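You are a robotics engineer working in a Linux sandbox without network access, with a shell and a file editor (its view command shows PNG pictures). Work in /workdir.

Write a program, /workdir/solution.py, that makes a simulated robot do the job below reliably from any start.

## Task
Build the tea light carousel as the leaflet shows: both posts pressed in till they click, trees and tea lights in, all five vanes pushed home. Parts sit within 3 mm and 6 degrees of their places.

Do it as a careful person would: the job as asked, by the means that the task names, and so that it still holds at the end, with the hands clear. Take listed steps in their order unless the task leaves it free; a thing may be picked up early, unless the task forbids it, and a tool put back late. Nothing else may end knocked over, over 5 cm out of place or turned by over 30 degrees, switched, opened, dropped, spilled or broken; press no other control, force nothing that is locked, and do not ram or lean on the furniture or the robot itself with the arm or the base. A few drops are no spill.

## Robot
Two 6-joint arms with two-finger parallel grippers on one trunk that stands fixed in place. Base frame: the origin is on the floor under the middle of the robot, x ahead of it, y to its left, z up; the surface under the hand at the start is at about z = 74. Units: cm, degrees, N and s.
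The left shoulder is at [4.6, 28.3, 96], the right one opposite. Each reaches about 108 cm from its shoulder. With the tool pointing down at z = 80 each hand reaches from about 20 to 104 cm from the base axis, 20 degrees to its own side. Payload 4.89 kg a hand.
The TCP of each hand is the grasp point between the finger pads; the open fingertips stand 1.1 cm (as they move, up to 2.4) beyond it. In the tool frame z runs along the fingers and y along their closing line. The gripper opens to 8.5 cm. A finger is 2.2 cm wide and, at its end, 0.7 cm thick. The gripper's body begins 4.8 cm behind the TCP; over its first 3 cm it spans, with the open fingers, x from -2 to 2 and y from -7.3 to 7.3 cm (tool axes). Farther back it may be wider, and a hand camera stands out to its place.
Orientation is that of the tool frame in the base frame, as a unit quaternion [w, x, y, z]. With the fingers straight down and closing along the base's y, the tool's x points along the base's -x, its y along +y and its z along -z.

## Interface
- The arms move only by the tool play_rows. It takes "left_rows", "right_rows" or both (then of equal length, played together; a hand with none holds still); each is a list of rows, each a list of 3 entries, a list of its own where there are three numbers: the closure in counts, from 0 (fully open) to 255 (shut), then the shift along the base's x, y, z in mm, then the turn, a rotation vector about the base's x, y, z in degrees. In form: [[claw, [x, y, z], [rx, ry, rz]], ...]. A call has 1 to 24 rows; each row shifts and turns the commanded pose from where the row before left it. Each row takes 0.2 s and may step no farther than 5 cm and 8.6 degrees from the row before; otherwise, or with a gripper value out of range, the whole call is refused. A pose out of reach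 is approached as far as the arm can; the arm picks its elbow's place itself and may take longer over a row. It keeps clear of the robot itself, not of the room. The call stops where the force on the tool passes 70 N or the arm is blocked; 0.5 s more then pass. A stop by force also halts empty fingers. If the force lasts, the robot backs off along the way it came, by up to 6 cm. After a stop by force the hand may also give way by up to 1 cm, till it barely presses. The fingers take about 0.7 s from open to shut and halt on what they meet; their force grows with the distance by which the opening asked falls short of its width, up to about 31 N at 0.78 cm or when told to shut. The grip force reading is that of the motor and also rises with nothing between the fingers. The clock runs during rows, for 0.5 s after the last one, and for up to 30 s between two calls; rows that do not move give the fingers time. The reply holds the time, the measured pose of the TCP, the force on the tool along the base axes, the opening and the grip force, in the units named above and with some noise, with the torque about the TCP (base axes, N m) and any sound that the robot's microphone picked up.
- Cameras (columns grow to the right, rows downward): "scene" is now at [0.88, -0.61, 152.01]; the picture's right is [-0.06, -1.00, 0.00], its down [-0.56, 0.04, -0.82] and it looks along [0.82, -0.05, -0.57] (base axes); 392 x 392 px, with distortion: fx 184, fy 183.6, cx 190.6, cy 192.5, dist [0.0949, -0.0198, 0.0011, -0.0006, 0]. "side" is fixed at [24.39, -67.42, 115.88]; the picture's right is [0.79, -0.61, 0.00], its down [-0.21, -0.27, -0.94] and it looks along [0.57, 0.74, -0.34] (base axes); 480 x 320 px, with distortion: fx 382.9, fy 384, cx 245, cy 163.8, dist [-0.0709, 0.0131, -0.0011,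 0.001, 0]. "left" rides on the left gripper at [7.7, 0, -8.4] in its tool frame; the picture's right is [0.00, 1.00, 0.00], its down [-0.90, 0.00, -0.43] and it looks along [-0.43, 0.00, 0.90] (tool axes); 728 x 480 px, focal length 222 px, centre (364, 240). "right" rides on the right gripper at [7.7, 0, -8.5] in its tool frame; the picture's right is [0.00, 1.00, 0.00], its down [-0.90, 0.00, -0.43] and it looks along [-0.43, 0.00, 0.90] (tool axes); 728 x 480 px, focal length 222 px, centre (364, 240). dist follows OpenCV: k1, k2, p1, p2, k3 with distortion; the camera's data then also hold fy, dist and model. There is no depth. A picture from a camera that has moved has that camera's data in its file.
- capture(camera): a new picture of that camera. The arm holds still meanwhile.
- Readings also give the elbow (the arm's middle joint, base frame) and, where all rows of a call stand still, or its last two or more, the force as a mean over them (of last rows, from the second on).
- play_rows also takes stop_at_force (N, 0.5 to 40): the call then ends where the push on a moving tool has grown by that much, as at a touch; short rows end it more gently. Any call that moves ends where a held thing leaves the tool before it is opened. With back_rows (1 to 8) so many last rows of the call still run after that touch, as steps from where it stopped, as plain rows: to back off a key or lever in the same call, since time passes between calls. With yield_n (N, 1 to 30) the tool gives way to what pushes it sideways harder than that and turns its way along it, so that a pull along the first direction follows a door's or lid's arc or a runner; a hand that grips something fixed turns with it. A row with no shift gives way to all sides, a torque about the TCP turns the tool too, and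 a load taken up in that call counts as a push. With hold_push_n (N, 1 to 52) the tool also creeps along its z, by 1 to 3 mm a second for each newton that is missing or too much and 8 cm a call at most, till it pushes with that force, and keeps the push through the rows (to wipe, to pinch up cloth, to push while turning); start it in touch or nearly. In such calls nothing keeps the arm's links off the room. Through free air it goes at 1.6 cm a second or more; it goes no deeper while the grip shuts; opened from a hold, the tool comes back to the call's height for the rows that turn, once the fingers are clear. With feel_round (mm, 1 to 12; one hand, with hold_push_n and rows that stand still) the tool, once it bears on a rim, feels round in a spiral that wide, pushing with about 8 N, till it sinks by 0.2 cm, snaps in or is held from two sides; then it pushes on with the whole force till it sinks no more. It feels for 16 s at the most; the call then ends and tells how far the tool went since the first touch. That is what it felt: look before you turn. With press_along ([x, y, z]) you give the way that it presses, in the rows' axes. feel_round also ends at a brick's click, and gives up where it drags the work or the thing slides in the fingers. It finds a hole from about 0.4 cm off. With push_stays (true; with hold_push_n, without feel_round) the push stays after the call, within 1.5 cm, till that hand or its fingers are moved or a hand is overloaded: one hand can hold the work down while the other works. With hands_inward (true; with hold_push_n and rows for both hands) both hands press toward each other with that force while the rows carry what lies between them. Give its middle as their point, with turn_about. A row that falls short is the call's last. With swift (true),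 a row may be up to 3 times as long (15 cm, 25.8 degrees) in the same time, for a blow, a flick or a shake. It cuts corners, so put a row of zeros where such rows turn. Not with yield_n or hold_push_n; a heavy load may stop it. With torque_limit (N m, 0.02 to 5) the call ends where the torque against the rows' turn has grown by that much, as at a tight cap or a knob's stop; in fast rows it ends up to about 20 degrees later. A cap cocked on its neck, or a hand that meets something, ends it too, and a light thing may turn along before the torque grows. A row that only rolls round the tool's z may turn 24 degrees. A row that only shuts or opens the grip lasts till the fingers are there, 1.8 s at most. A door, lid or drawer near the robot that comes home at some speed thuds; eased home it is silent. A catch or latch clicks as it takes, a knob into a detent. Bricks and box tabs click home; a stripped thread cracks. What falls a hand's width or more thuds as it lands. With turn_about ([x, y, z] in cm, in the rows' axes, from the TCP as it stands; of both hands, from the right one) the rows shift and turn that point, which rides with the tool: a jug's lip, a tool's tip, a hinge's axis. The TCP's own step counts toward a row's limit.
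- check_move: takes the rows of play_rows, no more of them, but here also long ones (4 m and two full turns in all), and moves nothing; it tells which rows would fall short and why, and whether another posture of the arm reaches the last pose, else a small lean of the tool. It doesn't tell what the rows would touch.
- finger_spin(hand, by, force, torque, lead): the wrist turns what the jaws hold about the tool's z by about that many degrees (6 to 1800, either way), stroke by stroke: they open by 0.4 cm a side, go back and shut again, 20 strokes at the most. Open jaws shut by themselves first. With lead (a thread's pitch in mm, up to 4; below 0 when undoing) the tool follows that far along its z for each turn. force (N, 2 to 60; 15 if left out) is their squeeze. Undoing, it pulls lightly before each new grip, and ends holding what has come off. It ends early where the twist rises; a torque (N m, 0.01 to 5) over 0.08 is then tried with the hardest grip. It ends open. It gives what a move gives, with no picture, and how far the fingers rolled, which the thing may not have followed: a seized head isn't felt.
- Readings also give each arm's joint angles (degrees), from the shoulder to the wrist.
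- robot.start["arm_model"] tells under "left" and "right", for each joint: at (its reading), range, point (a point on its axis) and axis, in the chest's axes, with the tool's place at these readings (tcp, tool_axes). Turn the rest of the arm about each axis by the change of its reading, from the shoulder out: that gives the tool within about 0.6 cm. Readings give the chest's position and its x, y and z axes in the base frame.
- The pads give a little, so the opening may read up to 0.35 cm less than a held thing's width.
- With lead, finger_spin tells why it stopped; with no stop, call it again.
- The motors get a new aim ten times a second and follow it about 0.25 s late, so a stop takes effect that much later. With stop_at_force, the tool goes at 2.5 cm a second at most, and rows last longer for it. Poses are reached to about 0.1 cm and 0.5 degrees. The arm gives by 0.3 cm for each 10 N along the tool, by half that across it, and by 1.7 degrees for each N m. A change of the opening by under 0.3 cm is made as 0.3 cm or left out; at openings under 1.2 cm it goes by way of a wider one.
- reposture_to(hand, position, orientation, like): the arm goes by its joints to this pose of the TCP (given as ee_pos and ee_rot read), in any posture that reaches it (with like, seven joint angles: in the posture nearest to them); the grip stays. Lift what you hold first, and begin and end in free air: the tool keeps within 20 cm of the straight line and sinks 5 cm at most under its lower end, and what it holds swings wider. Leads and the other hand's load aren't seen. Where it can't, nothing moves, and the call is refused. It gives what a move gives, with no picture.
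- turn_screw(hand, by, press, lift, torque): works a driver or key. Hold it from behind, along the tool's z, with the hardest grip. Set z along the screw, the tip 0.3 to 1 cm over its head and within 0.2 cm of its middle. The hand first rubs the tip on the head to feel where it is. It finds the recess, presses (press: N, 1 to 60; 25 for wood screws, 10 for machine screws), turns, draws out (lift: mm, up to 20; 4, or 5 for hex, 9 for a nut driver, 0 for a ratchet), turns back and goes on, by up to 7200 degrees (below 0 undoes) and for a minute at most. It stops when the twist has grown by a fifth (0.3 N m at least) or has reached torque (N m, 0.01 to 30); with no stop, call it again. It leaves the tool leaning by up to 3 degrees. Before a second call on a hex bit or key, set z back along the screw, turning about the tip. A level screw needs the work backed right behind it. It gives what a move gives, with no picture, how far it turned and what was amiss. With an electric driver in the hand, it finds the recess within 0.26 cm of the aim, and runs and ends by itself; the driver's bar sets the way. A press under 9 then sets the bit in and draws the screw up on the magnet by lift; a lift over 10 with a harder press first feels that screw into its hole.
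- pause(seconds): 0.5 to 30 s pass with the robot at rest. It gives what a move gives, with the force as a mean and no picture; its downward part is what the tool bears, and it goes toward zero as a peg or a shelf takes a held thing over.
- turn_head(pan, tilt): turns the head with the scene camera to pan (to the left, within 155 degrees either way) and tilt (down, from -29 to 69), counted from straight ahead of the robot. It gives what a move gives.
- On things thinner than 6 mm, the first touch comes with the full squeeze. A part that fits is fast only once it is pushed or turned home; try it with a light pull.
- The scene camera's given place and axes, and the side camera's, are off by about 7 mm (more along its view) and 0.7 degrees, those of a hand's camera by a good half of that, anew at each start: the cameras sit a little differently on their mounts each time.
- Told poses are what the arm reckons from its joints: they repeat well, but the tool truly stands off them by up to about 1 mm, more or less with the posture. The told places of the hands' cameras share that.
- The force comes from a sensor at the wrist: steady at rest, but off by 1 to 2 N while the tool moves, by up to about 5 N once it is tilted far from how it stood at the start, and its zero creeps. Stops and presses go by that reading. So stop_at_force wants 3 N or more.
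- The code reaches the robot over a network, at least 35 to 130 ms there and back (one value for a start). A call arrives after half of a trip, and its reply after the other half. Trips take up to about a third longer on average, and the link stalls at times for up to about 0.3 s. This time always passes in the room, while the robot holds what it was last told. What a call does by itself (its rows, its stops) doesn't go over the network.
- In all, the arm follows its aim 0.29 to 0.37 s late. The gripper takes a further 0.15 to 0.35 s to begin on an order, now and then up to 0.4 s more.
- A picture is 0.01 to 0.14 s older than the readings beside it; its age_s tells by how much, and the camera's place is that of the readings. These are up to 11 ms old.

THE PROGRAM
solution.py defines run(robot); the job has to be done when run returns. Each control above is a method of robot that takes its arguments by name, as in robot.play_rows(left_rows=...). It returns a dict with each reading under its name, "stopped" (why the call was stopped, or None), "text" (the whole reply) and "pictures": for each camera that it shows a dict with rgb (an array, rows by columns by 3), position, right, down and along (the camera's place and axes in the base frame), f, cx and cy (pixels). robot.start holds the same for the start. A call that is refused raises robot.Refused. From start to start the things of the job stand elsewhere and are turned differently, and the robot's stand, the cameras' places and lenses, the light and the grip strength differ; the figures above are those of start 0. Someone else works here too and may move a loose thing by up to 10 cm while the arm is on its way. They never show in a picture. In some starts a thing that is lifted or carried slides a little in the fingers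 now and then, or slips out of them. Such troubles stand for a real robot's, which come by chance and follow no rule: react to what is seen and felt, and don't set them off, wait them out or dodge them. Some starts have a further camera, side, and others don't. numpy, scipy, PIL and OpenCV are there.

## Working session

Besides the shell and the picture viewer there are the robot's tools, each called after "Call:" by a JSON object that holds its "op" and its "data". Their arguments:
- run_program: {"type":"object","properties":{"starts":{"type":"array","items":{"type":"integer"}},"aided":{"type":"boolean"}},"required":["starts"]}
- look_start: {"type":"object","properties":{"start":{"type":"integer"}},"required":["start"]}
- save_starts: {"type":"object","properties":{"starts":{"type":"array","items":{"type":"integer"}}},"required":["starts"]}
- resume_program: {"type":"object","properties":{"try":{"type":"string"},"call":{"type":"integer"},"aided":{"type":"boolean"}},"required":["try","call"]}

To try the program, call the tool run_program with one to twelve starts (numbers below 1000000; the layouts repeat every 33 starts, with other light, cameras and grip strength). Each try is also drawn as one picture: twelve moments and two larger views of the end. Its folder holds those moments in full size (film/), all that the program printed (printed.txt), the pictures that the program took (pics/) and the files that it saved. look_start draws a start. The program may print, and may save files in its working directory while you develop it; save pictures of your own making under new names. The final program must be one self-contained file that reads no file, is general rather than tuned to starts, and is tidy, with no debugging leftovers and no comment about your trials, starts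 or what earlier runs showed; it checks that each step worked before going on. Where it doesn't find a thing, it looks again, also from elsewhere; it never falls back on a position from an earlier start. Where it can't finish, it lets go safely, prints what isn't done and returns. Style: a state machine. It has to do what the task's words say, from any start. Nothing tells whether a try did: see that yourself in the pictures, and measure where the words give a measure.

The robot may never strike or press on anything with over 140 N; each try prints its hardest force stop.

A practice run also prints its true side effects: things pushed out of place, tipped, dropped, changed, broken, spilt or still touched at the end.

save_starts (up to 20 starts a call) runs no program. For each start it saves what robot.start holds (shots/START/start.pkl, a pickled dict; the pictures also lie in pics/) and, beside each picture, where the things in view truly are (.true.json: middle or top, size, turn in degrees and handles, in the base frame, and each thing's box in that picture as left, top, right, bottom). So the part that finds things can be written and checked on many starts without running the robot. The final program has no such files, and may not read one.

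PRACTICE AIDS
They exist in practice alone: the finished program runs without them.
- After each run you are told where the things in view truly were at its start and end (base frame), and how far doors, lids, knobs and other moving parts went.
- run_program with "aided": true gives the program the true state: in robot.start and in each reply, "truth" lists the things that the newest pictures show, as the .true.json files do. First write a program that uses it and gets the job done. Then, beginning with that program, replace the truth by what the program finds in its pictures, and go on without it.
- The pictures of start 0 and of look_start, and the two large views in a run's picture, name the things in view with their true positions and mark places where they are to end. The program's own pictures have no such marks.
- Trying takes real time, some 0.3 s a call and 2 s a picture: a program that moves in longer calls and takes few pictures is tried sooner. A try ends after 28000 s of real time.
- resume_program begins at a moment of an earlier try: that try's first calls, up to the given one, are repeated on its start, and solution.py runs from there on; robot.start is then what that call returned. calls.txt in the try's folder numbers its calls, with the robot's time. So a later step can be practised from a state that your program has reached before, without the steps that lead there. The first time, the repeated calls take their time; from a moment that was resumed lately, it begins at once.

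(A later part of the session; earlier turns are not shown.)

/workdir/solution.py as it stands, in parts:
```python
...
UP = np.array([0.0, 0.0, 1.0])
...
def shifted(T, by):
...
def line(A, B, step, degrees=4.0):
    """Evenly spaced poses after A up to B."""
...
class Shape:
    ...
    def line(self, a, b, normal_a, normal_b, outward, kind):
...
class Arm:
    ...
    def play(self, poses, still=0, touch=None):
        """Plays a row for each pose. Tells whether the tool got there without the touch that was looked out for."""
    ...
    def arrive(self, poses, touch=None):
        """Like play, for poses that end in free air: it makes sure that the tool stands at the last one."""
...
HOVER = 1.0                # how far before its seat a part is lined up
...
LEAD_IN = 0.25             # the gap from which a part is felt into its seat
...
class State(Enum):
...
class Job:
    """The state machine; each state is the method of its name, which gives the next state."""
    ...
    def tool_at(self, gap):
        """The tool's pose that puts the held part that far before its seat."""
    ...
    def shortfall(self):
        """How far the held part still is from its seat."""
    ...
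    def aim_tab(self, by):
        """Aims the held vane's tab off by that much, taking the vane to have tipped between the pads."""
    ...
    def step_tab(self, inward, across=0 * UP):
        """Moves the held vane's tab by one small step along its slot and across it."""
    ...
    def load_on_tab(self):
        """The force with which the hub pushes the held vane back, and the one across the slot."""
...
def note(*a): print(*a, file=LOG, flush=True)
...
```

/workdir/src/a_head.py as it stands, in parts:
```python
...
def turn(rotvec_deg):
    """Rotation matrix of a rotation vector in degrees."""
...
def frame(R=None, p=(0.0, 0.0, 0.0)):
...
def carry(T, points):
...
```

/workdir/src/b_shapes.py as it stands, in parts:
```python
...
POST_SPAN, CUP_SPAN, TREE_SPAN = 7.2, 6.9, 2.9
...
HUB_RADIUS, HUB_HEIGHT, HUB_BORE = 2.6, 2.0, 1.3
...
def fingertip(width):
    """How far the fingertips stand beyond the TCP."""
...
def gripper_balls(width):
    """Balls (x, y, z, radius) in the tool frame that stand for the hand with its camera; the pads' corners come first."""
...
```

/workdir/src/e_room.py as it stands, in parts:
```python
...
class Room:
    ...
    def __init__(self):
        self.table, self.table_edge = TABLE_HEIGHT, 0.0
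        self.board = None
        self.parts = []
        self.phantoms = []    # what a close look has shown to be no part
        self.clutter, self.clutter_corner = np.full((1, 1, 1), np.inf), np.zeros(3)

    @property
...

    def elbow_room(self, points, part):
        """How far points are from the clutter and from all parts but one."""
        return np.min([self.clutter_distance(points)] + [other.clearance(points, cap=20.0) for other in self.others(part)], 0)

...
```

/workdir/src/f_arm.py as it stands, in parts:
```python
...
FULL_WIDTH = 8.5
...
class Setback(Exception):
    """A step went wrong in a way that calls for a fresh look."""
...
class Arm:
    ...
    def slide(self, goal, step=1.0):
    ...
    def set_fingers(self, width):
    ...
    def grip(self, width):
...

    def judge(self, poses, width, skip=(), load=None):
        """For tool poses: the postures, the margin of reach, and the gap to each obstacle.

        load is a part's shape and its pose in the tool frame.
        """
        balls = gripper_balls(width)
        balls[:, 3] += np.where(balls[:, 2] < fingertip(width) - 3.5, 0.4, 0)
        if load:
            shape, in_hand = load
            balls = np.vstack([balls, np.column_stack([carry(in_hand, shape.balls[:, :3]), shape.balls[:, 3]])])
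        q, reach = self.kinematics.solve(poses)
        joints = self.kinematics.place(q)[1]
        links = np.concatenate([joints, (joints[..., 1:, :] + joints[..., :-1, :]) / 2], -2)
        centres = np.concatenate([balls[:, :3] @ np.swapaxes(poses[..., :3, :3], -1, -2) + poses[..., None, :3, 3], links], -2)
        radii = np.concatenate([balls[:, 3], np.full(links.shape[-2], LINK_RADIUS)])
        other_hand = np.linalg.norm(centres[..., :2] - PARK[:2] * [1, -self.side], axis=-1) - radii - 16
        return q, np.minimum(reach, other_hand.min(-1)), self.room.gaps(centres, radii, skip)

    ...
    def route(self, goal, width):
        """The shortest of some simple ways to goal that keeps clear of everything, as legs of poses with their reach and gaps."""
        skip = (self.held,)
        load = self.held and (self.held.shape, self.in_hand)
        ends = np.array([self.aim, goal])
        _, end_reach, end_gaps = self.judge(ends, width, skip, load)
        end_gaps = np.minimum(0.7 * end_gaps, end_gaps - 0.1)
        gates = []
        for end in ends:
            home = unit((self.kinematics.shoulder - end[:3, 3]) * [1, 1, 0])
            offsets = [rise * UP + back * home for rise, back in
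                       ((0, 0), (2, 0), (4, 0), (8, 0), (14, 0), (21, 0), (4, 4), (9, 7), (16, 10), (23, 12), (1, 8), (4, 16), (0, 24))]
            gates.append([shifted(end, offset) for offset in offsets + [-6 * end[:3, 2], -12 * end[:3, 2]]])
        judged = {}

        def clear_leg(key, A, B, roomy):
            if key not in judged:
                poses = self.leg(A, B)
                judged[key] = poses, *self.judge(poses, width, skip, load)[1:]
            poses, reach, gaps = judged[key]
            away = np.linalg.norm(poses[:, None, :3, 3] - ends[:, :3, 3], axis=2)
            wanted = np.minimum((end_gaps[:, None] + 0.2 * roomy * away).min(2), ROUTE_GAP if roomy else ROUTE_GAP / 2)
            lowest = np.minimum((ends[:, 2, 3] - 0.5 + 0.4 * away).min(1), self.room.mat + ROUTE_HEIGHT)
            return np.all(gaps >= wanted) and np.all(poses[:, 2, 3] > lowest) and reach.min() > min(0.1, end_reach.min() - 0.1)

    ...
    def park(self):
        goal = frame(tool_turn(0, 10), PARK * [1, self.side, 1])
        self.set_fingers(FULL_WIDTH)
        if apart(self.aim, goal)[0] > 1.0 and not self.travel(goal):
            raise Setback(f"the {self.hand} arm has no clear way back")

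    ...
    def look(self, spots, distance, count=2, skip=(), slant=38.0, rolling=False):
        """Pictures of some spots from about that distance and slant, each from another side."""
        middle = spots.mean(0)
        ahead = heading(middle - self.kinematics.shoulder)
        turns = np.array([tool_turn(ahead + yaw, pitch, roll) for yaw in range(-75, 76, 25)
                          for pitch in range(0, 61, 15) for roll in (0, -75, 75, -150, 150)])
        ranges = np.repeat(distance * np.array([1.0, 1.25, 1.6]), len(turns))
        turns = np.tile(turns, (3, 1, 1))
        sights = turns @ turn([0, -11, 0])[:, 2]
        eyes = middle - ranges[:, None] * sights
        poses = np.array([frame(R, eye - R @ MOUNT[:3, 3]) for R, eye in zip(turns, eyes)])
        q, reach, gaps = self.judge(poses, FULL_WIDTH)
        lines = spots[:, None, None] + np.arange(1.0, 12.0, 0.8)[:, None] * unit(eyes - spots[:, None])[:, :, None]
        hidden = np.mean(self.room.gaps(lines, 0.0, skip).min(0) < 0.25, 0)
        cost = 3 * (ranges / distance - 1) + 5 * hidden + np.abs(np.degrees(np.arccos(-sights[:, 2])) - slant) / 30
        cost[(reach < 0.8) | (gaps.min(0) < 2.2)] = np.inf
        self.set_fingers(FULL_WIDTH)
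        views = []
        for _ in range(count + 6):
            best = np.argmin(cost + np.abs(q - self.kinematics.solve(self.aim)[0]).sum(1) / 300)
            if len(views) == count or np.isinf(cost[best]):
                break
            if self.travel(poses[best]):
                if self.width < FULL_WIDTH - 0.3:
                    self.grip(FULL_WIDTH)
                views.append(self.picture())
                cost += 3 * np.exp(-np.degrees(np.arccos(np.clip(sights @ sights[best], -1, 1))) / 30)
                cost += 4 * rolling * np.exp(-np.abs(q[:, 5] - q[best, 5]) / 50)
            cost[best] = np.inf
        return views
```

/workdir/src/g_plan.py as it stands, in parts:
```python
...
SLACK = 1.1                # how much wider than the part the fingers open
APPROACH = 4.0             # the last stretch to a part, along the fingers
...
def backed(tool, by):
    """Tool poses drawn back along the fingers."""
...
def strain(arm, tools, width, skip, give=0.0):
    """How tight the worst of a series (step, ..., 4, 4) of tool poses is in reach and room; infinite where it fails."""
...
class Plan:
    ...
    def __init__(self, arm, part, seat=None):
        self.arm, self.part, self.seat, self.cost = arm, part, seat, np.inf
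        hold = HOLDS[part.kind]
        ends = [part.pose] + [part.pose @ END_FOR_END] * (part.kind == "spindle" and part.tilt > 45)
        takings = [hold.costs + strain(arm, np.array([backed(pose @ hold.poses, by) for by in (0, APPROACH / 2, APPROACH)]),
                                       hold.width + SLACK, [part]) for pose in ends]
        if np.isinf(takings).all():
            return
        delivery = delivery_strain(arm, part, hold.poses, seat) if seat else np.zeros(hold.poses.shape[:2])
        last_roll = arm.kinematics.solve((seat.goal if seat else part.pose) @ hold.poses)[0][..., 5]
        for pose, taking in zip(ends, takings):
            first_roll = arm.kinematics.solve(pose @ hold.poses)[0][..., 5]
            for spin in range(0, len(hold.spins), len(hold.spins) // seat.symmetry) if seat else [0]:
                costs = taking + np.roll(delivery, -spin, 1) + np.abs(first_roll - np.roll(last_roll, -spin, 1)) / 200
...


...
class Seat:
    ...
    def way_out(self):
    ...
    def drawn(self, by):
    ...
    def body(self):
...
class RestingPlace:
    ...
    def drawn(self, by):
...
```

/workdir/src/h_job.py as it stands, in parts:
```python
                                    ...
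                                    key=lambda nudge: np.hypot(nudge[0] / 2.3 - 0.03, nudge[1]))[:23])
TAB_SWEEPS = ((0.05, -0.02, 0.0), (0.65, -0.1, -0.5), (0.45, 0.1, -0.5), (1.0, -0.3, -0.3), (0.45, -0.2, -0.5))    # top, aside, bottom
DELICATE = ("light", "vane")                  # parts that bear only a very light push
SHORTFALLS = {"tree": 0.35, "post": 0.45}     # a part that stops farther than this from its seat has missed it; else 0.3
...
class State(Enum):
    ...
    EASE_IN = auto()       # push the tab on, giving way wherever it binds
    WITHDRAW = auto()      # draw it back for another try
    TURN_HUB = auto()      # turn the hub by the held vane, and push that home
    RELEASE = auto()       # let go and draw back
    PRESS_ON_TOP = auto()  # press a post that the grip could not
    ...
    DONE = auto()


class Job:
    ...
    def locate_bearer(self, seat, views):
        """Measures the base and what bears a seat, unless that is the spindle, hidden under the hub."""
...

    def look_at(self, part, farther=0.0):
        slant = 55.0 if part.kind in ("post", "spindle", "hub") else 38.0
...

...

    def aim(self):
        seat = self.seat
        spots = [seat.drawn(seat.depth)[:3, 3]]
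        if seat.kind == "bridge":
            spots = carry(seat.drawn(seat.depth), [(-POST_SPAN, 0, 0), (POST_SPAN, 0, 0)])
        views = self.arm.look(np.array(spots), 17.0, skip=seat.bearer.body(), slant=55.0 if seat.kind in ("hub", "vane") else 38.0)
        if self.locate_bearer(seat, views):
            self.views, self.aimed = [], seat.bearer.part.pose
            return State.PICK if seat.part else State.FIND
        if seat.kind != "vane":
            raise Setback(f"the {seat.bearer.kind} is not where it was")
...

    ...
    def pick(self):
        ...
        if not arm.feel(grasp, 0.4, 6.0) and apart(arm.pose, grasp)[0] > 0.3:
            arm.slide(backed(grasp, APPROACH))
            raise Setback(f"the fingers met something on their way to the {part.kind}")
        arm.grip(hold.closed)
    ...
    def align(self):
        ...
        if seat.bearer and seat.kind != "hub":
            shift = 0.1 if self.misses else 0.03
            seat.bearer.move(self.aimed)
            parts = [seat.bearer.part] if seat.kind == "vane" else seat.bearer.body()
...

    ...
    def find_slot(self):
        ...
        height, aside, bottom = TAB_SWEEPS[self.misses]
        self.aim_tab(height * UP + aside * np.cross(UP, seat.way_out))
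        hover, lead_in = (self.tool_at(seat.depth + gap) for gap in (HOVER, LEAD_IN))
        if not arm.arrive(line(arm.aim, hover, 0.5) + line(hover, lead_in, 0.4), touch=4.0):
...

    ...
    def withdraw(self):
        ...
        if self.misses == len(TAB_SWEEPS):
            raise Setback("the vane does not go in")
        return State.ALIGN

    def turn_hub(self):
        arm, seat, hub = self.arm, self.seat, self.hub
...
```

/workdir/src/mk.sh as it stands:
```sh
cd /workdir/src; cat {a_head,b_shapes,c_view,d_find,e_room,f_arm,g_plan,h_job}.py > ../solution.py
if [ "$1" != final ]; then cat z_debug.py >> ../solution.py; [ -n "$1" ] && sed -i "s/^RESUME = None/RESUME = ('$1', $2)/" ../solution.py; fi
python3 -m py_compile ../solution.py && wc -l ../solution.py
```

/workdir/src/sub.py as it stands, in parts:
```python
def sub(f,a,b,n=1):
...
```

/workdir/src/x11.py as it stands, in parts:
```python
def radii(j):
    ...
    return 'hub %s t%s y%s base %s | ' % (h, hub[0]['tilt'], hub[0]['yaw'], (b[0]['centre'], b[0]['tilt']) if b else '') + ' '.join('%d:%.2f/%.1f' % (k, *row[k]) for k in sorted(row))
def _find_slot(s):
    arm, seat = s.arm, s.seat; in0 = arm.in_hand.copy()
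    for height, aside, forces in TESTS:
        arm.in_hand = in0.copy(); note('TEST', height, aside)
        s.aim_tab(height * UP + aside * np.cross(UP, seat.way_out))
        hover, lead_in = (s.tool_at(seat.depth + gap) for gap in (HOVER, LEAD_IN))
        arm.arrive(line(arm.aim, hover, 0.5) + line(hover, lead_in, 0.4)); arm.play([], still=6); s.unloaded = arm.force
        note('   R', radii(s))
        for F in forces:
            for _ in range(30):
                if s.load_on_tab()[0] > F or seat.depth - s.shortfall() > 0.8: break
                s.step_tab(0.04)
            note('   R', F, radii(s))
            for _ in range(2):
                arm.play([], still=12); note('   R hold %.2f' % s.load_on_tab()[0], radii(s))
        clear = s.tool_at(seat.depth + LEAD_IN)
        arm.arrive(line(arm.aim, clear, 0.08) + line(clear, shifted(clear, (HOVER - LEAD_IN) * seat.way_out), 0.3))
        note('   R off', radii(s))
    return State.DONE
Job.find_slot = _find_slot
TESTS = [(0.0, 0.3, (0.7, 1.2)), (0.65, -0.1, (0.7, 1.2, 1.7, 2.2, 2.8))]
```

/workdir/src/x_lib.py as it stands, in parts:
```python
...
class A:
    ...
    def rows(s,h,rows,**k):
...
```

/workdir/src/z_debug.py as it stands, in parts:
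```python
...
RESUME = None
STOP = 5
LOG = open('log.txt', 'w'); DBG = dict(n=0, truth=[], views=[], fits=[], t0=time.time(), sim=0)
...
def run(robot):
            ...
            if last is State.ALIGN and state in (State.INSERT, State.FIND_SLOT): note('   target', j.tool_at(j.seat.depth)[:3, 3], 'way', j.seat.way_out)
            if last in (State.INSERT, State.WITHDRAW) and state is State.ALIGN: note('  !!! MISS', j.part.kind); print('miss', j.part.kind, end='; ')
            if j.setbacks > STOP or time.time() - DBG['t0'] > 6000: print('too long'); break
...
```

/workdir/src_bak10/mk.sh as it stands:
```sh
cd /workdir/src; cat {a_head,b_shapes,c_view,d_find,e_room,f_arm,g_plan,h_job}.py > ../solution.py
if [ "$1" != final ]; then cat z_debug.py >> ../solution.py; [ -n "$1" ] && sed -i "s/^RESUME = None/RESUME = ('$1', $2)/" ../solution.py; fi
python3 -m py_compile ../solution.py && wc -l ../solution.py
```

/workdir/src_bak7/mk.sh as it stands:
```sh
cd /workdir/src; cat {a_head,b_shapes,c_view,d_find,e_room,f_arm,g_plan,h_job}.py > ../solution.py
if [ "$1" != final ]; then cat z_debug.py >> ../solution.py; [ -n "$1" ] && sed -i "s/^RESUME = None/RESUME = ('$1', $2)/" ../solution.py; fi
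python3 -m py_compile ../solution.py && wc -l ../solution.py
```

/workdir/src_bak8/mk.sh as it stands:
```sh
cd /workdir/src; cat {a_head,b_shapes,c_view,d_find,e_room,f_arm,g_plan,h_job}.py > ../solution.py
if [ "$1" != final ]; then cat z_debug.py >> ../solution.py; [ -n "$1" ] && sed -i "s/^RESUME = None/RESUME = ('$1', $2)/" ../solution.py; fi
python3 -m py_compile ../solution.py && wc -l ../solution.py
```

Call:
{"op": "resume_program", "data": {"try": "052_start30", "call": 597, "aided": true}}

```text
start 30: the program ran to its end; ended at 1310 s after 92 calls; force stops 0; side effects: carousel vane is still touched; picture: runs/053_start30/film.png
truly, at the start (base frame, cm): carousel turntable middle [74.4, 19.0, 76.8], turned -90.0 degrees; wooden tree middle [73.1, 32.0, 77.5], turned -139.0 degrees; beeswax tea light middle [64.2, -15.4, 75.7], turned 142.0 degrees; wooden tree middle [76.1, 25.9, 77.5], turned -136.0 degrees; beeswax tea light middle [73.9, -37.7, 75.5], turned 41.0 degrees; carousel bridge middle [63.5, 3.3, 75.4], turned 81.0 degrees; carousel spindle middle [90.4, 26.0, 82.4], turned -90.0 degrees; carousel hub middle [78.4, -16.5, 75.9], turned -90.0 degrees; carousel vane middle [89.7, -17.5, 75.7], turned 0.0 degrees; carousel vane middle [89.7, -24.5, 75.7], turned 0.0 degrees; carousel vane middle [89.7, -31.5, 75.7], turned 0.0 degrees; carousel vane middle [78.7, -24.5, 75.7], turned 0.0 degrees; carousel vane middle [78.7, -31.5, 75.7], turned 0.0 degrees; carousel post middle [90.4, 33.0, 81.7], turned -90.0 degrees; carousel post middle [90.4, 19.0, 81.7], turned -90.0 degrees; carousel base middle [83.9, 0.0, 76.4], turned -90.0 degrees
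truly, at the end (base frame, cm): carousel turntable middle [83.9, 0.0, 78.6], turned -86.0 degrees; wooden tree middle [84.1, -2.8, 80.5], turned -166.0 degrees; beeswax tea light middle [90.7, 0.0, 77.7], turned 142.0 degrees; wooden tree middle [83.7, 2.9, 80.5], turned -152.0 degrees; beeswax tea light middle [77.0, 0.1, 77.7], turned 89.0 degrees; carousel bridge middle [83.8, 0.1, 88.4], turned 90.0 degrees; carousel spindle middle [83.8, 0.2, 86.2], turned -102.0 degrees; carousel hub middle [83.6, 0.3, 93.4], turned 17.0 degrees; carousel vane middle [80.3, -3.9, 93.6], turned -128.0 degrees; carousel vane middle [88.0, -6.1, 94.3], turned -56.0 degrees; carousel vane middle [83.7, 6.1, 92.4], turned 90.0 degrees; carousel vane middle [89.0, 1.9, 93.0], turned 15.0 degrees; carousel vane middle [69.5, 4.2, 75.0], turned 36.0 degrees; carousel post middle [83.9, -7.1, 82.4], turned -114.0 degrees; carousel post middle [83.9, 7.3, 82.4], turned -102.0 degrees; carousel base middle [83.9, 0.1, 76.4], turned -90.0 degrees
calls 689 sim 1310 real 3072
```

```bash
cd /workdir/src; grep -E "TEST| R |T#|thud" ../runs/053_start30/log.txt | sed -e 's/  */ /g' | cut -c1-170
```

```text
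TEST 0.0 0.3
 R hub [83.8 0.3 93.4] t5 y14.0 base ([83.9, 0.0, 76.4], 0) | 13:5.54/-0.3 85:5.48/-0.8 158:5.42/-0.6 230:5.39/0.1 304:6.93/0.6
 T#619 d-0.21 z-0.02 s0.29 F(-0.1 -0.4 0.2)
 T#620 d-0.22 z-0.02 s0.29 F(-0.2 -0.5 0.3)
 T#621 d-0.22 z-0.02 s0.29 F(-0.2 -0.4 0.3)
 T#622 d-0.11 z-0.03 s0.34 F(-0.6 -0.4 0.3)
 T#623 d-0.11 z-0.02 s0.34 F(-0.6 -0.4 0.3)
 T#624 d-0.07 z-0.02 s0.27 F(-0.2 -0.2 0.6)
 T#625 d0.01 z-0.00 s0.32 F(0.0 -0.1 0.5)
 T#626 d0.01 z-0.00 s0.32 F(0.0 -0.2 0.5)
 T#627 d0.01 z-0.00 s0.32 F(0.0 -0.1 0.4)
 T#628 d0.08 z0.00 s0.29 F(0.7 -0.3 0.5)
 T#629 d0.08 z0.00 s0.28 F(0.6 -0.4 0.5)
 T#630 d0.16 z-0.02 s0.34 F(1.2 -0.5 0.4)
 R 0.7 hub [83.6 0.4 93.4] t5 y17.0 base ([83.9, 0.0, 76.4], 0) | 15:5.58/-0.2 86:5.56/-0.7 160:5.57/-0.6 233:5.36/0.0 306:6.69/0.6
 R hold 1.30 hub [83.6 0.4 93.4] t7 y17.0 base ([83.9, 0.0, 76.4], 0) | 16:5.62/-0.4 91:5.79/-1.0 233:5.36/0.2 306:6.69/0.6
 R hold 1.06 hub [83.6 0.3 93.4] t7 y18.0 base ([83.9, 0.0, 76.4], 0) | 17:5.65/-0.4 91:5.89/-1.0 233:5.29/0.3 306:6.61/0.6
 T#636 d0.15 z0.01 s0.37 F(0.7 -0.5 -0.1)
 T#637 d0.22 z0.01 s0.33 F(2.1 -0.5 -0.4)
 R 1.2 hub [83.6 0.4 93.4] t6 y18.0 base ([83.9, 0.0, 76.4], 0) | 17:5.55/-0.4 91:5.87/-0.9 232:5.42/0.2 305:6.63/0.6
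 R hold 1.92 hub [83.5 0.4 93.4] t6 y18.0 base ([83.9, 0.0, 76.4], 0) | 17:5.64/-0.3 91:5.87/-0.9 233:5.36/0.2 306:6.69/0.6
 R hold 1.62 hub [83.5 0.4 93.4] t5 y18.0 base ([83.9, 0.0, 76.4], 0) | 17:5.64/-0.3 91:5.86/-0.8 233:5.36/0.2 306:6.69/0.6
 R off hub [83.6 0.3 93.4] t5 y18.0 base ([83.9, 0.0, 76.4], 0) | 17:5.65/-0.4 90:5.87/-0.9 233:5.36/0.2 306:7.77/0.7
TEST 0.65 -0.1
 R hub [83.6 0.3 93.4] t5 y18.0 base ([83.9, 0.0, 76.4], 0) | 17:5.65/-0.4 90:5.87/-0.9 233:5.36/0.2 304:7.03/0.8
 T#648 d-0.26 z0.65 s-0.10 F(-0.0 -0.0 -0.0)
 T#649 d-0.27 z0.65 s-0.11 F(-0.0 0.0 0.0)
 T#650 d-0.19 z0.64 s-0.06 F(0.2 0.2 0.2)
 T#651 d-0.19 z0.65 s-0.06 F(0.2 0.2 0.2)
 T#652 d-0.14 z0.64 s-0.14 F(0.6 -0.1 0.3)
 T#653 d-0.02 z0.66 s-0.08 F(0.6 0.1 0.6)
 T#654 d-0.03 z0.67 s-0.09 F(0.6 0.0 0.6)
 T#655 d-0.02 z0.67 s-0.08 F(0.6 0.1 0.6)
 T#656 d0.10 z0.67 s-0.11 F(0.6 0.2 0.3)
 T#657 d0.10 z0.66 s-0.11 F(0.5 0.2 0.2)
 T#658 d0.10 z0.67 s-0.11 F(0.5 0.3 0.2)
 T#659 d0.15 z0.69 s-0.07 F(1.4 -0.1 0.3)
 R 0.7 hub [83.6 0.4 93.4] t5 y18.0 base ([83.9, 0.0, 76.4], 0) | 17:5.56/-0.5 92:5.87/-0.9 234:5.44/0.2 304:6.68/0.8
 R hold 1.64 hub [83.6 0.4 93.4] t5 y19.0 base ([83.9, 0.0, 76.4], 0) | 17:5.55/-0.4 92:5.87/-0.9 234:5.44/0.2 304:6.68/0.8
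 R hold 1.60 hub [83.6 0.4 93.4] t5 y19.0 base ([83.9, 0.0, 76.4], 0) | 17:5.55/-0.4 92:5.87/-0.9 234:5.44/0.2 304:6.68/0.8
 R 1.2 hub [83.6 0.4 93.4] t5 y19.0 base ([83.9, 0.0, 76.4], 0) | 17:5.55/-0.4 92:5.87/-0.9 234:5.44/0.2 304:6.68/0.8
 R hold 1.56 hub [83.6 0.4 93.4] t5 y18.0 base ([83.9, 0.0, 76.4], 0) | 17:5.55/-0.4 91:5.87/-0.9 234:5.44/0.2 304:6.68/0.8
 R hold 1.53 hub [83.6 0.4 93.4] t5 y18.0 base ([83.9, 0.0, 76.4], 0) | 17:5.55/-0.4 91:5.87/-0.9 234:5.44/0.2 304:6.68/0.8
 T#670 d0.15 z0.69 s-0.07 F(1.5 -0.2 0.3)
 T#671 d0.15 z0.69 s-0.07 F(1.5 -0.2 0.3)
 T#672 d0.24 z0.69 s-0.12 F(3.0 -0.2 0.3)
 R 1.7 hub [83.5 0.4 93.4] t6 y17.0 base ([83.9, 0.0, 76.4], 0) | 17:5.65/-0.4 89:5.87/-0.9 233:5.28/0.2 305:6.73/0.8
 R hold 3.16 hub [83.5 0.4 93.4] t5 y17.0 base ([83.9, 0.0, 76.4], 0) | 17:5.65/-0.4 89:5.87/-0.9 233:5.28/0.2 305:6.73/0.8
 R hold 3.06 hub [83.5 0.4 93.4] t5 y17.0 base ([83.9, 0.1, 76.4], 0) | 17:5.65/-0.4 89:5.87/-0.9 232:5.35/0.2 305:6.73/0.8
 R 2.2 hub [83.5 0.4 93.4] t5 y17.0 base ([83.9, 0.1, 76.4], 0) | 17:5.65/-0.4 89:5.87/-0.9 232:5.35/0.2 305:6.73/0.8
 R hold 2.93 hub [83.5 0.4 93.4] t5 y17.0 base ([83.9, 0.1, 76.4], 0) | 16:5.62/-0.4 89:5.87/-0.9 232:5.35/0.2 305:6.73/0.8
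 R hold 2.81 hub [83.5 0.4 93.4] t5 y17.0 base ([83.9, 0.1, 76.4], 0) | 16:5.62/-0.4 89:5.87/-0.9 232:5.35/0.2 305:6.65/0.8
 R 2.8 hub [83.5 0.4 93.4] t5 y17.0 base ([83.9, 0.1, 76.4], 0) | 16:5.62/-0.4 89:5.87/-0.9 232:5.35/0.2 305:6.65/0.8
 R hold 2.75 hub [83.5 0.4 93.4] t5 y17.0 base ([83.9, 0.1, 76.4], 0) | 16:5.62/-0.4 88:5.87/-0.9 232:5.35/0.2 305:6.65/0.8
 R hold 2.67 hub [83.5 0.4 93.4] t6 y17.0 base ([83.9, 0.1, 76.4], 0) | 16:5.62/-0.4 88:5.89/-1.0 232:5.35/0.2 305:6.65/0.8
 R off hub [83.6 0.3 93.4] t6 y17.0 base ([83.9, 0.1, 76.4], 0) | 17:5.65/-0.4 89:5.89/-1.0 232:5.35/0.2 305:7.82/0.9
```

```bash
cd /workdir/src; python3 - <<'EOF'
s=open('x11.py').read()
head=s[:s.index('def _find_slot')]
open('x12.py','w').write(head+'''
def _find_slot(s):
    arm, seat = s.arm, s.seat; in0 = arm.in_hand.copy()
    for top, aside, bottom in TESTS:
        arm.in_hand = in0.copy(); note('TEST', top, aside, bottom)
        s.aim_tab(top * UP + aside * np.cross(UP, seat.way_out))
        hover, lead_in = (s.tool_at(seat.depth + gap) for gap in (HOVER, LEAD_IN))
        arm.arrive(line(arm.aim, hover, 0.5) + line(hover, lead_in, 0.4)); s.unloaded = arm.force
        note('   R', radii(s))
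        poses = [s.tool_at(seat.depth - d) for d in (-0.05, 0.1, 0.2)]
        n = 6
        for i in range(n):
            s.aim_tab((bottom - top) / n * UP); poses.append(s.tool_at(seat.depth - 0.2 - 0.2 * (i + 1) / n))
        arm.play(poses, still=2)
        p, a = s.load_on_tab(); note('   T# d%.2f' % (seat.depth - s.shortfall()), 'F %.1f' % p, a)
        if p < 1.2:
            for _ in range(3): s.step_tab(0.125)
            note('   R in', radii(s))
        clear = s.tool_at(seat.depth + LEAD_IN)
        arm.arrive(line(arm.aim, clear, 0.15) + line(clear, shifted(clear, (HOVER - LEAD_IN) * seat.way_out), 0.3))
        note('   R off', radii(s))
    return State.DONE
Job.find_slot = _find_slot
TESTS = [(0.25, -0.03, -0.2), (0.25, -0.1, -0.2), (0.25, 0.35, -0.2), (0.25, -0.35, -0.2), (0.25, 0.0, -0.2)]
''')
EOF
bash mk.sh 052_start30 597; cat x12.py >> ../solution.py
```

```text
2476 ../solution.py
```

Call:
{"op": "resume_program", "data": {"try": "052_start30", "call": 597, "aided": true}}

```text
start 30: the program ran to its end; ended at 1250 s after 43 calls; force stops 0; side effects: carousel vane is still touched; picture: runs/054_start30/film.png
truly, at the start (base frame, cm): carousel turntable middle [74.4, 19.0, 76.8], turned -90.0 degrees; wooden tree middle [73.1, 32.0, 77.5], turned -139.0 degrees; beeswax tea light middle [64.2, -15.4, 75.7], turned 142.0 degrees; wooden tree middle [76.1, 25.9, 77.5], turned -136.0 degrees; beeswax tea light middle [73.9, -37.7, 75.5], turned 41.0 degrees; carousel bridge middle [63.5, 3.3, 75.4], turned 81.0 degrees; carousel spindle middle [90.4, 26.0, 82.4], turned -90.0 degrees; carousel hub middle [78.4, -16.5, 75.9], turned -90.0 degrees; carousel vane middle [89.7, -17.5, 75.7], turned 0.0 degrees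; carousel vane middle [89.7, -24.5, 75.7], turned 0.0 degrees; carousel vane middle [89.7, -31.5, 75.7], turned 0.0 degrees; carousel vane middle [78.7, -24.5, 75.7], turned 0.0 degrees; carousel vane middle [78.7, -31.5, 75.7], turned 0.0 degrees; carousel post middle [90.4, 33.0, 81.7], turned -90.0 degrees; carousel post middle [90.4, 19.0, 81.7], turned -90.0 degrees; carousel base middle [83.9, 0.0, 76.4], turned -90.0 degrees
truly, at the end (base frame, cm): carousel turntable middle [83.9, 0.0, 78.6], turned -87.0 degrees; wooden tree middle [84.1, -2.8, 80.5], turned -166.0 degrees; beeswax tea light middle [90.7, 0.0, 77.7], turned 142.0 degrees; wooden tree middle [83.7, 2.9, 80.5], turned -152.0 degrees; beeswax tea light middle [77.0, 0.1, 77.7], turned 89.0 degrees; carousel bridge middle [83.8, 0.1, 88.4], turned 90.0 degrees; carousel spindle middle [83.8, 0.2, 86.2], turned -103.0 degrees; carousel hub middle [83.6, 0.3, 93.4], turned 16.0 degrees; carousel vane middle [80.2, -3.8, 93.4], turned -130.0 degrees; carousel vane middle [87.8, -6.2, 94.1], turned -58.0 degrees; carousel vane middle [84.0, 5.9, 92.7], turned 85.0 degrees; carousel vane middle [89.0, 1.7, 93.3], turned 13.0 degrees; carousel vane middle [78.5, 2.4, 92.7], turned 158.0 degrees; carousel post middle [83.9, -7.1, 82.4], turned -114.0 degrees; carousel post middle [83.9, 7.3, 82.4], turned -101.0 degrees; carousel base middle [83.9, 0.1, 76.4], turned -90.0 degrees
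calls 640 sim 1250 real 304
```

```bash
cd /workdir/src; grep -E "TEST| R |T#|thud" ../runs/054_start30/log.txt | sed -e 's/  */ /g' -e 's/base ([^)]*)//' | cut -c1-170
```

```text
TEST 0.25 -0.03 -0.2
 R hub [83.8 0.3 93.4] t5 y14.0  | 13:5.54/-0.3 85:5.48/-0.8 158:5.42/-0.6 230:5.39/0.1 301:6.95/0.7
 T# d0.22 F 4.1 [-0.62 -0.32 0.75]
 R off hub [83.7 0.3 93.4] t5 y16.0  | 15:5.48/-0.1 86:5.45/-0.6 158:5.42/-0.6 231:5.40/0.0 303:7.62/0.6
TEST 0.25 -0.1 -0.2
 R hub [83.7 0.3 93.4] t5 y16.0  | 15:5.48/-0.1 86:5.45/-0.6 158:5.42/-0.6 231:5.40/0.0 302:7.00/0.7
 T# d0.21 F 3.7 [-0.41 -0.12 1.43]
 R off hub [83.7 0.3 93.4] t6 y15.0  | 14:5.46/-0.2 86:5.46/-0.7 159:5.51/-0.6 230:5.39/0.0 302:7.70/0.5
TEST 0.25 0.35 -0.2
 R hub [83.7 0.3 93.4] t6 y15.0  | 14:5.46/-0.2 86:5.46/-0.7 159:5.51/-0.6 230:5.39/0.0 306:6.94/0.9
 T# d0.32 F 2.8 [0.38 0.38 1.39]
 R off hub [83.6 0.3 93.4] t5 y19.0  | 18:5.57/0.0 89:5.63/-0.6 161:5.55/-0.7 234:5.30/-0.1 305:7.72/0.7
TEST 0.25 -0.35 -0.2
 R hub [83.6 0.3 93.4] t5 y19.0  | 18:5.57/0.0 89:5.63/-0.6 161:5.55/-0.7 234:5.30/-0.1 302:7.07/0.6
 T# d0.29 F 3.6 [-0.12 0.06 1.39]
 R off hub [83.6 0.3 93.4] t6 y16.0  | 15:5.58/-0.1 86:5.66/-0.7 159:5.52/-0.7 232:5.34/0.0 300:7.77/0.5
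TEST 0.25 0.0 -0.2
 R hub [83.6 0.3 93.4] t6 y16.0  | 15:5.58/-0.1 86:5.66/-0.7 159:5.52/-0.7 232:5.34/0.0 304:6.94/0.7
 T# d0.25 F 3.2 [0.58 0.48 1.02]
 R off hub [83.6 0.3 93.4] t6 y16.0  | 15:5.58/-0.1 86:5.66/-0.7 158:5.56/-0.7 230:5.33/0.0 303:7.77/0.7
```

```bash
cd /workdir/src; python3 - <<'EOF'
import re,numpy as np
def nums(s): return np.array([float(x) for x in re.findall(r'-?\d+\.?\d*',s)])
for st in (19,28,30,52):
    L=open('/workdir/runs/052_start%d/log.txt'%st).read().split('\n'); rows=[]
    for l in L:
        if 'target' in l: way=nums(l)[-1]
        m=re.match(r'#(\d+) (\w+)',l)
        if m and m[2]=='FIND_SLOT': rows=[]; n=m[1]
        if m and m[2] in('EASE_IN','WITHDRAW') and len(rows)>9 and rows[0][1]>0.2:
            print(st,n,'lean %.1f'%np.degrees(way),m[2],' '.join('%.2f/%.2f/%.1f'%(r[0],r[1],r[3]) for r in rows[2:])); rows=[]
        if l.startswith('    T#'): rows.append(nums(l)[1:])
EOF
```

```text
19 468 lean -1.7 EASE_IN 0.16/0.58/0.5 0.27/0.59/1.0 0.40/0.61/2.7 0.36/0.61/2.2 0.31/0.47/1.0 0.41/0.48/2.4 0.39/0.47/2.1 0.42/0.34/0.8 0.49/0.34/0.6 0.64/0.31/0.3
19 579 lean 5.2 EASE_IN 0.07/0.68/2.0 0.08/0.68/2.1 0.09/0.58/1.4 0.06/0.51/0.7 0.13/0.48/2.2 0.09/0.42/1.4 0.16/0.36/3.0 0.07/0.31/2.0 0.03/0.27/1.0 0.13/0.31/2.7 0.14/0.24/3.7 0.11/0.12/2.8 0.10/0.12/2.3 0.08/0.04/0.3 0.24/0.08/0.8 0.32/0.07/0.5
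28 410 lean -0.6 EASE_IN 0.06/0.67/2.2 0.02/0.57/1.8 -0.00/0.53/1.6 0.02/0.40/1.4 0.02/0.40/0.9 0.10/0.44/2.6 0.11/0.44/2.9 0.08/0.26/-0.1 0.21/0.28/-0.0 0.32/0.25/-0.2
28 518 lean 1.7 EASE_IN 0.08/0.64/2.2 0.04/0.60/1.9 0.03/0.60/1.4 -0.00/0.52/0.7 0.08/0.53/2.4 0.06/0.46/2.4 0.04/0.45/2.1 0.05/0.29/1.0 0.12/0.28/-0.0 0.25/0.27/0.2
30 523 lean 5.2 WITHDRAW 0.11/0.69/1.4 0.09/0.55/1.4 0.06/0.51/0.9 0.17/0.56/2.4 0.13/0.46/2.4 0.12/0.36/2.2 0.10/0.35/1.2 0.16/0.39/2.2 0.18/0.32/3.0 0.13/0.21/2.0 0.10/0.16/1.5 0.12/0.11/1.5 0.10/0.06/1.4 0.07/0.01/1.8 0.07/-0.08/1.7 0.09/-0.16/1.8 0.07/-0.17/1.5 0.11/-0.24/2.1 0.10/-0.30/0.9 0.15/-0.30/1.6 0.20/-0.37/3.4 0.15/-0.37/2.8 0.13/-0.53/2.2
30 552 lean 5.2 EASE_IN 0.11/0.42/1.4 0.09/0.36/1.4 0.08/0.39/1.4 0.06/0.32/1.2 0.10/0.23/1.7 0.07/0.12/1.9 0.08/0.10/1.6 0.06/0.08/0.8 0.12/0.06/2.3 0.11/0.00/2.2 0.09/-0.03/1.5 0.12/-0.18/-0.1 0.18/-0.18/-0.5 0.36/-0.14/-0.2
30 622 lean 5.2 EASE_IN 0.07/0.61/0.5 0.18/0.65/2.1 0.19/0.65/2.4 0.14/0.55/1.8 0.12/0.51/0.9 0.18/0.49/2.3 0.15/0.47/1.7 0.21/0.39/2.4 0.15/0.30/1.8 0.12/0.26/1.1 0.21/0.30/2.4 0.22/0.22/3.0 0.18/0.20/2.0 0.17/0.08/2.0 0.16/0.08/1.6 0.15/0.00/0.2 0.29/0.01/0.5 0.44/0.02/0.3
52 578 lean 5.2 WITHDRAW 0.12/0.67/0.7 0.17/0.69/2.2 0.18/0.65/2.6 0.17/0.53/2.0 0.13/0.48/1.6 0.11/0.46/1.1 0.20/0.44/2.9 0.18/0.42/3.0 0.16/0.29/2.0 0.12/0.26/1.5 0.15/0.22/1.6 0.16/0.21/2.3 0.12/0.07/1.5 0.11/0.03/1.0 0.16/0.04/2.5 0.15/0.02/2.7 0.17/-0.10/2.0 0.15/-0.15/0.9 0.21/-0.16/2.5 0.21/-0.14/3.0 0.19/-0.25/1.9 0.17/-0.29/1.3 0.16/-0.34/0.8 0.25/-0.35/1.9 0.21/-0.40/2.2
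52 609 lean 5.2 EASE_IN 0.12/0.47/1.4 0.12/0.47/1.5 0.13/0.36/2.0 0.14/0.33/1.4 0.11/0.18/1.3 0.09/0.13/0.9 0.20/0.17/3.0 0.21/0.17/3.2 0.15/0.04/2.2 0.13/-0.01/1.7 0.13/-0.06/1.1 0.21/-0.02/3.2 0.22/-0.06/3.5 0.27/-0.19/0.8 0.38/-0.16/0.3 0.51/-0.16/0.3
```

```bash
cd /workdir/src; diff -q . ../src_bak10 | grep -v Only; cat sub.py; python3 - <<'EOF'
from sub import sub
# bumps
sub('e_room.py', """        self.phantoms = []    # what a close look has shown to be no part
""", """        self.phantoms = []    # what a close look has shown to be no part
        self.bumps = []       # grasps on the way to which the fingers met something
""")
sub('e_room.py', """    def elbow_room(self, points, part):""", """    def bump_cost(self, tools):
        \"\"\"The cost of grasps that are much like those that have failed.\"\"\"
        alike = [(np.linalg.norm((tools - bump)[..., :3, 3], axis=-1) < 2.0) & (np.abs(tools[..., :3, 1] @ bump[:3, 1]) > 0.9) for bump in self.bumps]
        return np.take([0.0, 3.0, np.inf], sum(alike), mode="clip")

    def elbow_room(self, points, part):""")
sub('g_plan.py', """        takings = [hold.costs + strain(arm, np.array([backed(pose @ hold.poses, by) for by in (0, APPROACH / 2, APPROACH)]),
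                                       hold.width + SLACK, [part]) for pose in ends]
""", """        takings = [hold.costs + arm.room.bump_cost(pose @ hold.poses)
                   + strain(arm, np.array([backed(pose @ hold.poses, by) for by in (0, APPROACH / 2, APPROACH)]), hold.width + SLACK, [part])
                   for pose in ends]
""")
sub('h_job.py', """            arm.slide(backed(grasp, APPROACH))
            raise Setback(f"the fingers met""", """            self.room.bumps.append(grasp)
            arm.slide(backed(grasp, APPROACH))
            raise Setback(f"the fingers met""")
# look with a load
sub('f_arm.py', """    def judge(self, poses, width, skip=(), load=None):
        \"\"\"For tool poses: the postures, the margin of reach, and the gap to each obstacle.

        load is a part's shape and its pose in the tool frame.
        \"\"\"
        balls = gripper_balls(width)
        balls[:, 3] += np.where(balls[:, 2] < fingertip(width) - 3.5, 0.4, 0)
        if load:
            shape, in_hand = load
            balls = np.vstack([balls, np.column_stack([carry(in_hand, shape.balls[:, :3]), shape.balls[:, 3]])])
""", """    def judge(self, poses, width, skip=(), load=None):
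        \"\"\"For tool poses: the postures, the margin of reach, and the gap to each obstacle; load is the held part, if it counts.\"\"\"
        balls = gripper_balls(width)
        balls[:, 3] += np.where(balls[:, 2] < fingertip(width) - 3.5, 0.4, 0)
        if load:
            skip = [*skip, load]
            balls = np.vstack([balls, np.column_stack([carry(self.in_hand, load.shape.balls[:, :3]), load.shape.balls[:, 3]])])
""")
sub('f_arm.py', """        skip = (self.held,)
        load = self.held and (self.held.shape, self.in_hand)
        ends = np.array([self.aim, goal])
        _, end_reach, end_gaps = self.judge(ends, width, skip, load)
""", """        ends = np.array([self.aim, goal])
        _, end_reach, end_gaps = self.judge(ends, width, load=self.held)
""")
sub('f_arm.py', "poses, *self.judge(poses, width, skip, load)[1:]", "poses, *self.judge(poses, width, load=self.held)[1:]")
sub('f_arm.py', """        sights = turns @ turn([0, -11, 0])[:, 2]
""", """        sights = turns @ turn([0, 6 if self.held else -11, 0])[:, 2]    # past the fingers, or past what they hold
""")
sub('f_arm.py', """        q, reach, gaps = self.judge(poses, FULL_WIDTH)
        lines =""", """        width = self.width if self.held else FULL_WIDTH
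        q, reach, gaps = self.judge(poses, width, load=self.held)
        lines =""")
sub('f_arm.py', "self.room.gaps(lines, 0.0, skip).min(0)", "self.room.gaps(lines, 0.0, [*skip, self.held]).min(0)")
sub('f_arm.py', """        self.set_fingers(FULL_WIDTH)
        views = []
        for _ in range(count + 6):""", """        if not self.held:
            self.set_fingers(width)
        views = []
        for _ in range(count + 6):""")
sub('f_arm.py', """                if self.width < FULL_WIDTH - 0.3:
                    self.grip(FULL_WIDTH)
""", """                if not self.held and self.width < width - 0.3:
                    self.grip(width)
""")
# states
sub('h_job.py', """TAB_SWEEPS = ((0.05, -0.02, 0.0), (0.65, -0.1, -0.5), (0.45, 0.1, -0.5), (1.0, -0.3, -0.3), (0.45, -0.2, -0.5))    # top, aside, bottom
""", """TAB_SWEEPS = ((0.05, -0.02, 0.0), (0.02, -0.04, 0.0), (0.3, -0.03, -0.45), (0.3, 0.12, -0.45), (0.45, -0.18, -0.45))    # top, aside, bottom
HUB_LEAN = 5.5             # the most that the hub leans in its play
""")
sub('h_job.py', """        self.aim_tab(height * UP + aside * np.cross(UP, seat.way_out))
""", """        rise = HUB_RADIUS * max(np.radians(HUB_LEAN) - seat.way_out[2], 0) * (bottom < 0)    # of the slot, as the hub leans from the push
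        self.aim_tab((height + rise) * UP + aside * np.cross(UP, seat.way_out))
""")
sub('h_job.py', """            raise Setback("the vane does not go in")
        return State.ALIGN
""", """            raise Setback("the vane does not go in")
        return State.AIM_ANEW
""")
sub('h_job.py', """    WITHDRAW = auto()      # draw it back for another try
""", """    WITHDRAW = auto()      # draw it back for another try
    AIM_ANEW = auto()      # measure the hub again, which a touch turns
""")
sub('h_job.py', """    def turn_hub(self):""", """    def aim_anew(self):
        if not self.measure_seat():
            raise Setback("the hub is not where it was")
        return State.TRANSPORT

    def turn_hub(self):""")
sub('h_job.py', """    def aim(self):
        seat = self.seat
        spots = [seat.drawn(seat.depth)[:3, 3]]
        if seat.kind == "bridge":
            spots = carry(seat.drawn(seat.depth), [(-POST_SPAN, 0, 0), (POST_SPAN, 0, 0)])
        views = self.arm.look(np.array(spots), 17.0, skip=seat.bearer.body(), slant=55.0 if seat.kind in ("hub", "vane") else 38.0)
        if self.locate_bearer(seat, views):
            self.views, self.aimed = [], seat.bearer.part.pose
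            return State.PICK if seat.part else State.FIND
""", """    def aim(self):
        seat, self.views = self.seat, []
        if self.measure_seat():
            return State.PICK if seat.part else State.FIND
""")
sub('h_job.py', """    def look_at(self, part, farther=0.0):""", """    def measure_seat(self):
        \"\"\"Takes a close look at the seat's mouth and notes where its bearer is; tells whether that was seen.\"\"\"
        arm, seat = self.arm, self.seat
        spots = carry(seat.drawn(seat.depth), [(-POST_SPAN, 0, 0), (POST_SPAN, 0, 0)] if seat.kind == "bridge" else [(0, 0, 0)])
        views = arm.look(spots, 17.0, skip=seat.bearer.body(), slant=55.0 if seat.kind in ("hub", "vane") else 38.0)
        if arm.held:
            arm.held.pose = arm.pose @ arm.in_hand
        seen = self.locate_bearer(seat, views)
        self.aimed = seat.bearer.part.pose
        return seen

    def look_at(self, part, farther=0.0):""")
sub('h_job.py', """            shift = 0.1 if self.misses else 0.03
""", """            shift = 0.1 if self.misses and seat.kind != "vane" else 0.03
""")
sub('z_debug.py', "if last in (State.INSERT, State.WITHDRAW) and state is State.ALIGN:", "if last in (State.INSERT, State.WITHDRAW) and state in (State.ALIGN, State.AIM_ANEW):")
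sub('z_debug.py', "STOP = 5", "STOP = 8")
EOF
grep -n "judge(" *.py | grep -v "^t_\|^x"; cat t_plan.py | head -70
```

```text
def sub(f,a,b,n=1):
    f='/workdir/src/'+f; s=open(f).read(); assert s.count(a)>=1,(f,a); open(f,'w').write(s.replace(a,b,n))
f_arm.py:117:    def judge(self, poses, width, skip=(), load=None):
f_arm.py:147:        _, end_reach, end_gaps = self.judge(ends, width, load=self.held)
f_arm.py:160:                judged[key] = poses, *self.judge(poses, width, load=self.held)[1:]
f_arm.py:204:        _, reach, gaps = self.judge(np.array(poses), FULL_WIDTH)
f_arm.py:222:        q, reach, gaps = self.judge(poses, width, load=self.held)
g_plan.py:85:        _, reach, gaps = arm.judge(tools[:, within], width, skip)
exec(open('/workdir/src/dev.py').read())
import json
class Fake: pass
def world(s):
    T={}
    for f in glob.glob('/workdir/shots/%d/pics/*.true.json'%s):
        j=json.load(open(f)); j=j if isinstance(j,list) else j.get('things',j)
        for t in j: T[(t['name'],tuple(t['centre']))]=t
    T=list(T.values()); ps=[t['centre'] for t in T if 'post' in t['name']]
    c=np.array([ps[0][0]-10,max(p[1] for p in ps)-33,74.87])
    room=Room(); e,bp,room.clutter,cc,parts=pickle.load(open('/workdir/v/room22.pkl','rb'))
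    d=c-bp[:3,3]; room.board=Thing('board',frame(None,c)); room.clutter_corner=cc+d; room.table_edge=e+d[0]
    room.parts=[Thing('base',frame(None,c+[3.5,0,2]))]
    for t in T:
        k=[k for k in HOLDS if k in t['name']]
        if not k: continue
        k=k[0]; p=np.array(t['centre']); r=p-c; tilt=t['tilt']; R=turn([0,0,t['yaw']]) if k in('bridge','vane') else np.eye(3)
        if k=='vane': R=np.eye(3)
        if tilt>2:
            az=-90 if r[1]<-35 else 180 if r[0]<-15 else 90
            R=turn([0,0,az])@turn([0,tilt,0])@turn([0,0,-az])@R
        th=Thing(k,frame(R)); th.pose[:3,3]=p-R@th.centre
        if k=='tree' and tilt>60:
            th.pose[2,3]+=(74.0 if r[1]>37 else 74.87)+1.08-carry(th.pose,[0,0,0.9])[2]
        if k=='light': th.pose[:3,3]=p-R@[0,0,0.8]
        if k=='vane': th.pose[2,3]=75.72
        room.parts.append(th)
    rb=Fake(); rb.start=pickle.load(open('/workdir/shots/%d/start.pkl'%s,'rb'))
    return room,[Arm(rb,h,room) for h in HANDS]
def desc(p):
    g=p.grasp; return '%s%.0f(p%.0f)'%(p.arm.hand[0],p.cost,angle_between(g[:3,2],-UP)) if p.cost<99 else 'NONE'
from scipy.optimize import linear_sum_assignment
def detour(arms,room,part,seats):
    was=part.pose
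    for place in resting_places(room,part):
        first=cheapest(Plan(a,part,place) for a in arms)
        if first:
            part.pose=place.goal; second=cheapest(Plan(a,part,x) for a in arms for x in seats); part.pose=was
            if second: return first,second
    return None,None
if __name__=='__main__':
  for s in map(int,sys.argv[1:]):
    t=time.time(); room,arms=world(s); seats=leaflet(); out='%d:'%s
    if s in BOARD:
        room.table_edge,bp,room.clutter,room.clutter_corner,parts=pickle.load(open('/workdir/v/room%d.pkl'%s,'rb')); room.parts=[Thing(*p) for p in parts]
        for p in room.parts:
            if p.kind=='tree' and p.tilt>45: out+=' [az %.0f t %.0f h %.2f]'%(heading(p.pose[:3,2]),p.tilt,carry(p.pose,[0,0,2.3])[2])
        room.parts[0].pose=frame(None,[*room.parts[0].pose[:2,3],76.87])
    seats[0].part=room.parts[0]
    for kind in HOLDS:
        while True:
            op=[x for x in seats if x.kind==kind and not x.part]
            lo=[p for p in room.parts if p.kind==kind and all(p is not x.part for x in seats)]
            if not op or not lo: break
            if kind=='vane':
                h=op[0].bearer; h.move(h.part.pose@yawed(-58-op[0].bearing)); op=op[:1]
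            PL=[[cheapest(Plan(a,p,x) for a in arms) for x in op] for p in lo]; C=np.array([[p.cost if p else 1e3 for p in r] for r in PL])
            i,j=max(zip(*linear_sum_assignment(C)),key=lambda ij:C[ij]); P=PL[i][j]; out+=' '+kind[:3]
            if not P:
                F,P=detour(arms,room,lo[i],op); out+=' via %s %s'%((desc(F),F.seat.goal[:2,3].round()) if F else ('NONE',''))
            if P: out+=' '+desc(P)
            st=P.seat if P else op[j]; st.part=lo[i]; lo[i].pose=st.goal
    print(out,'%.0fs'%(time.time()-t),flush=True)
```

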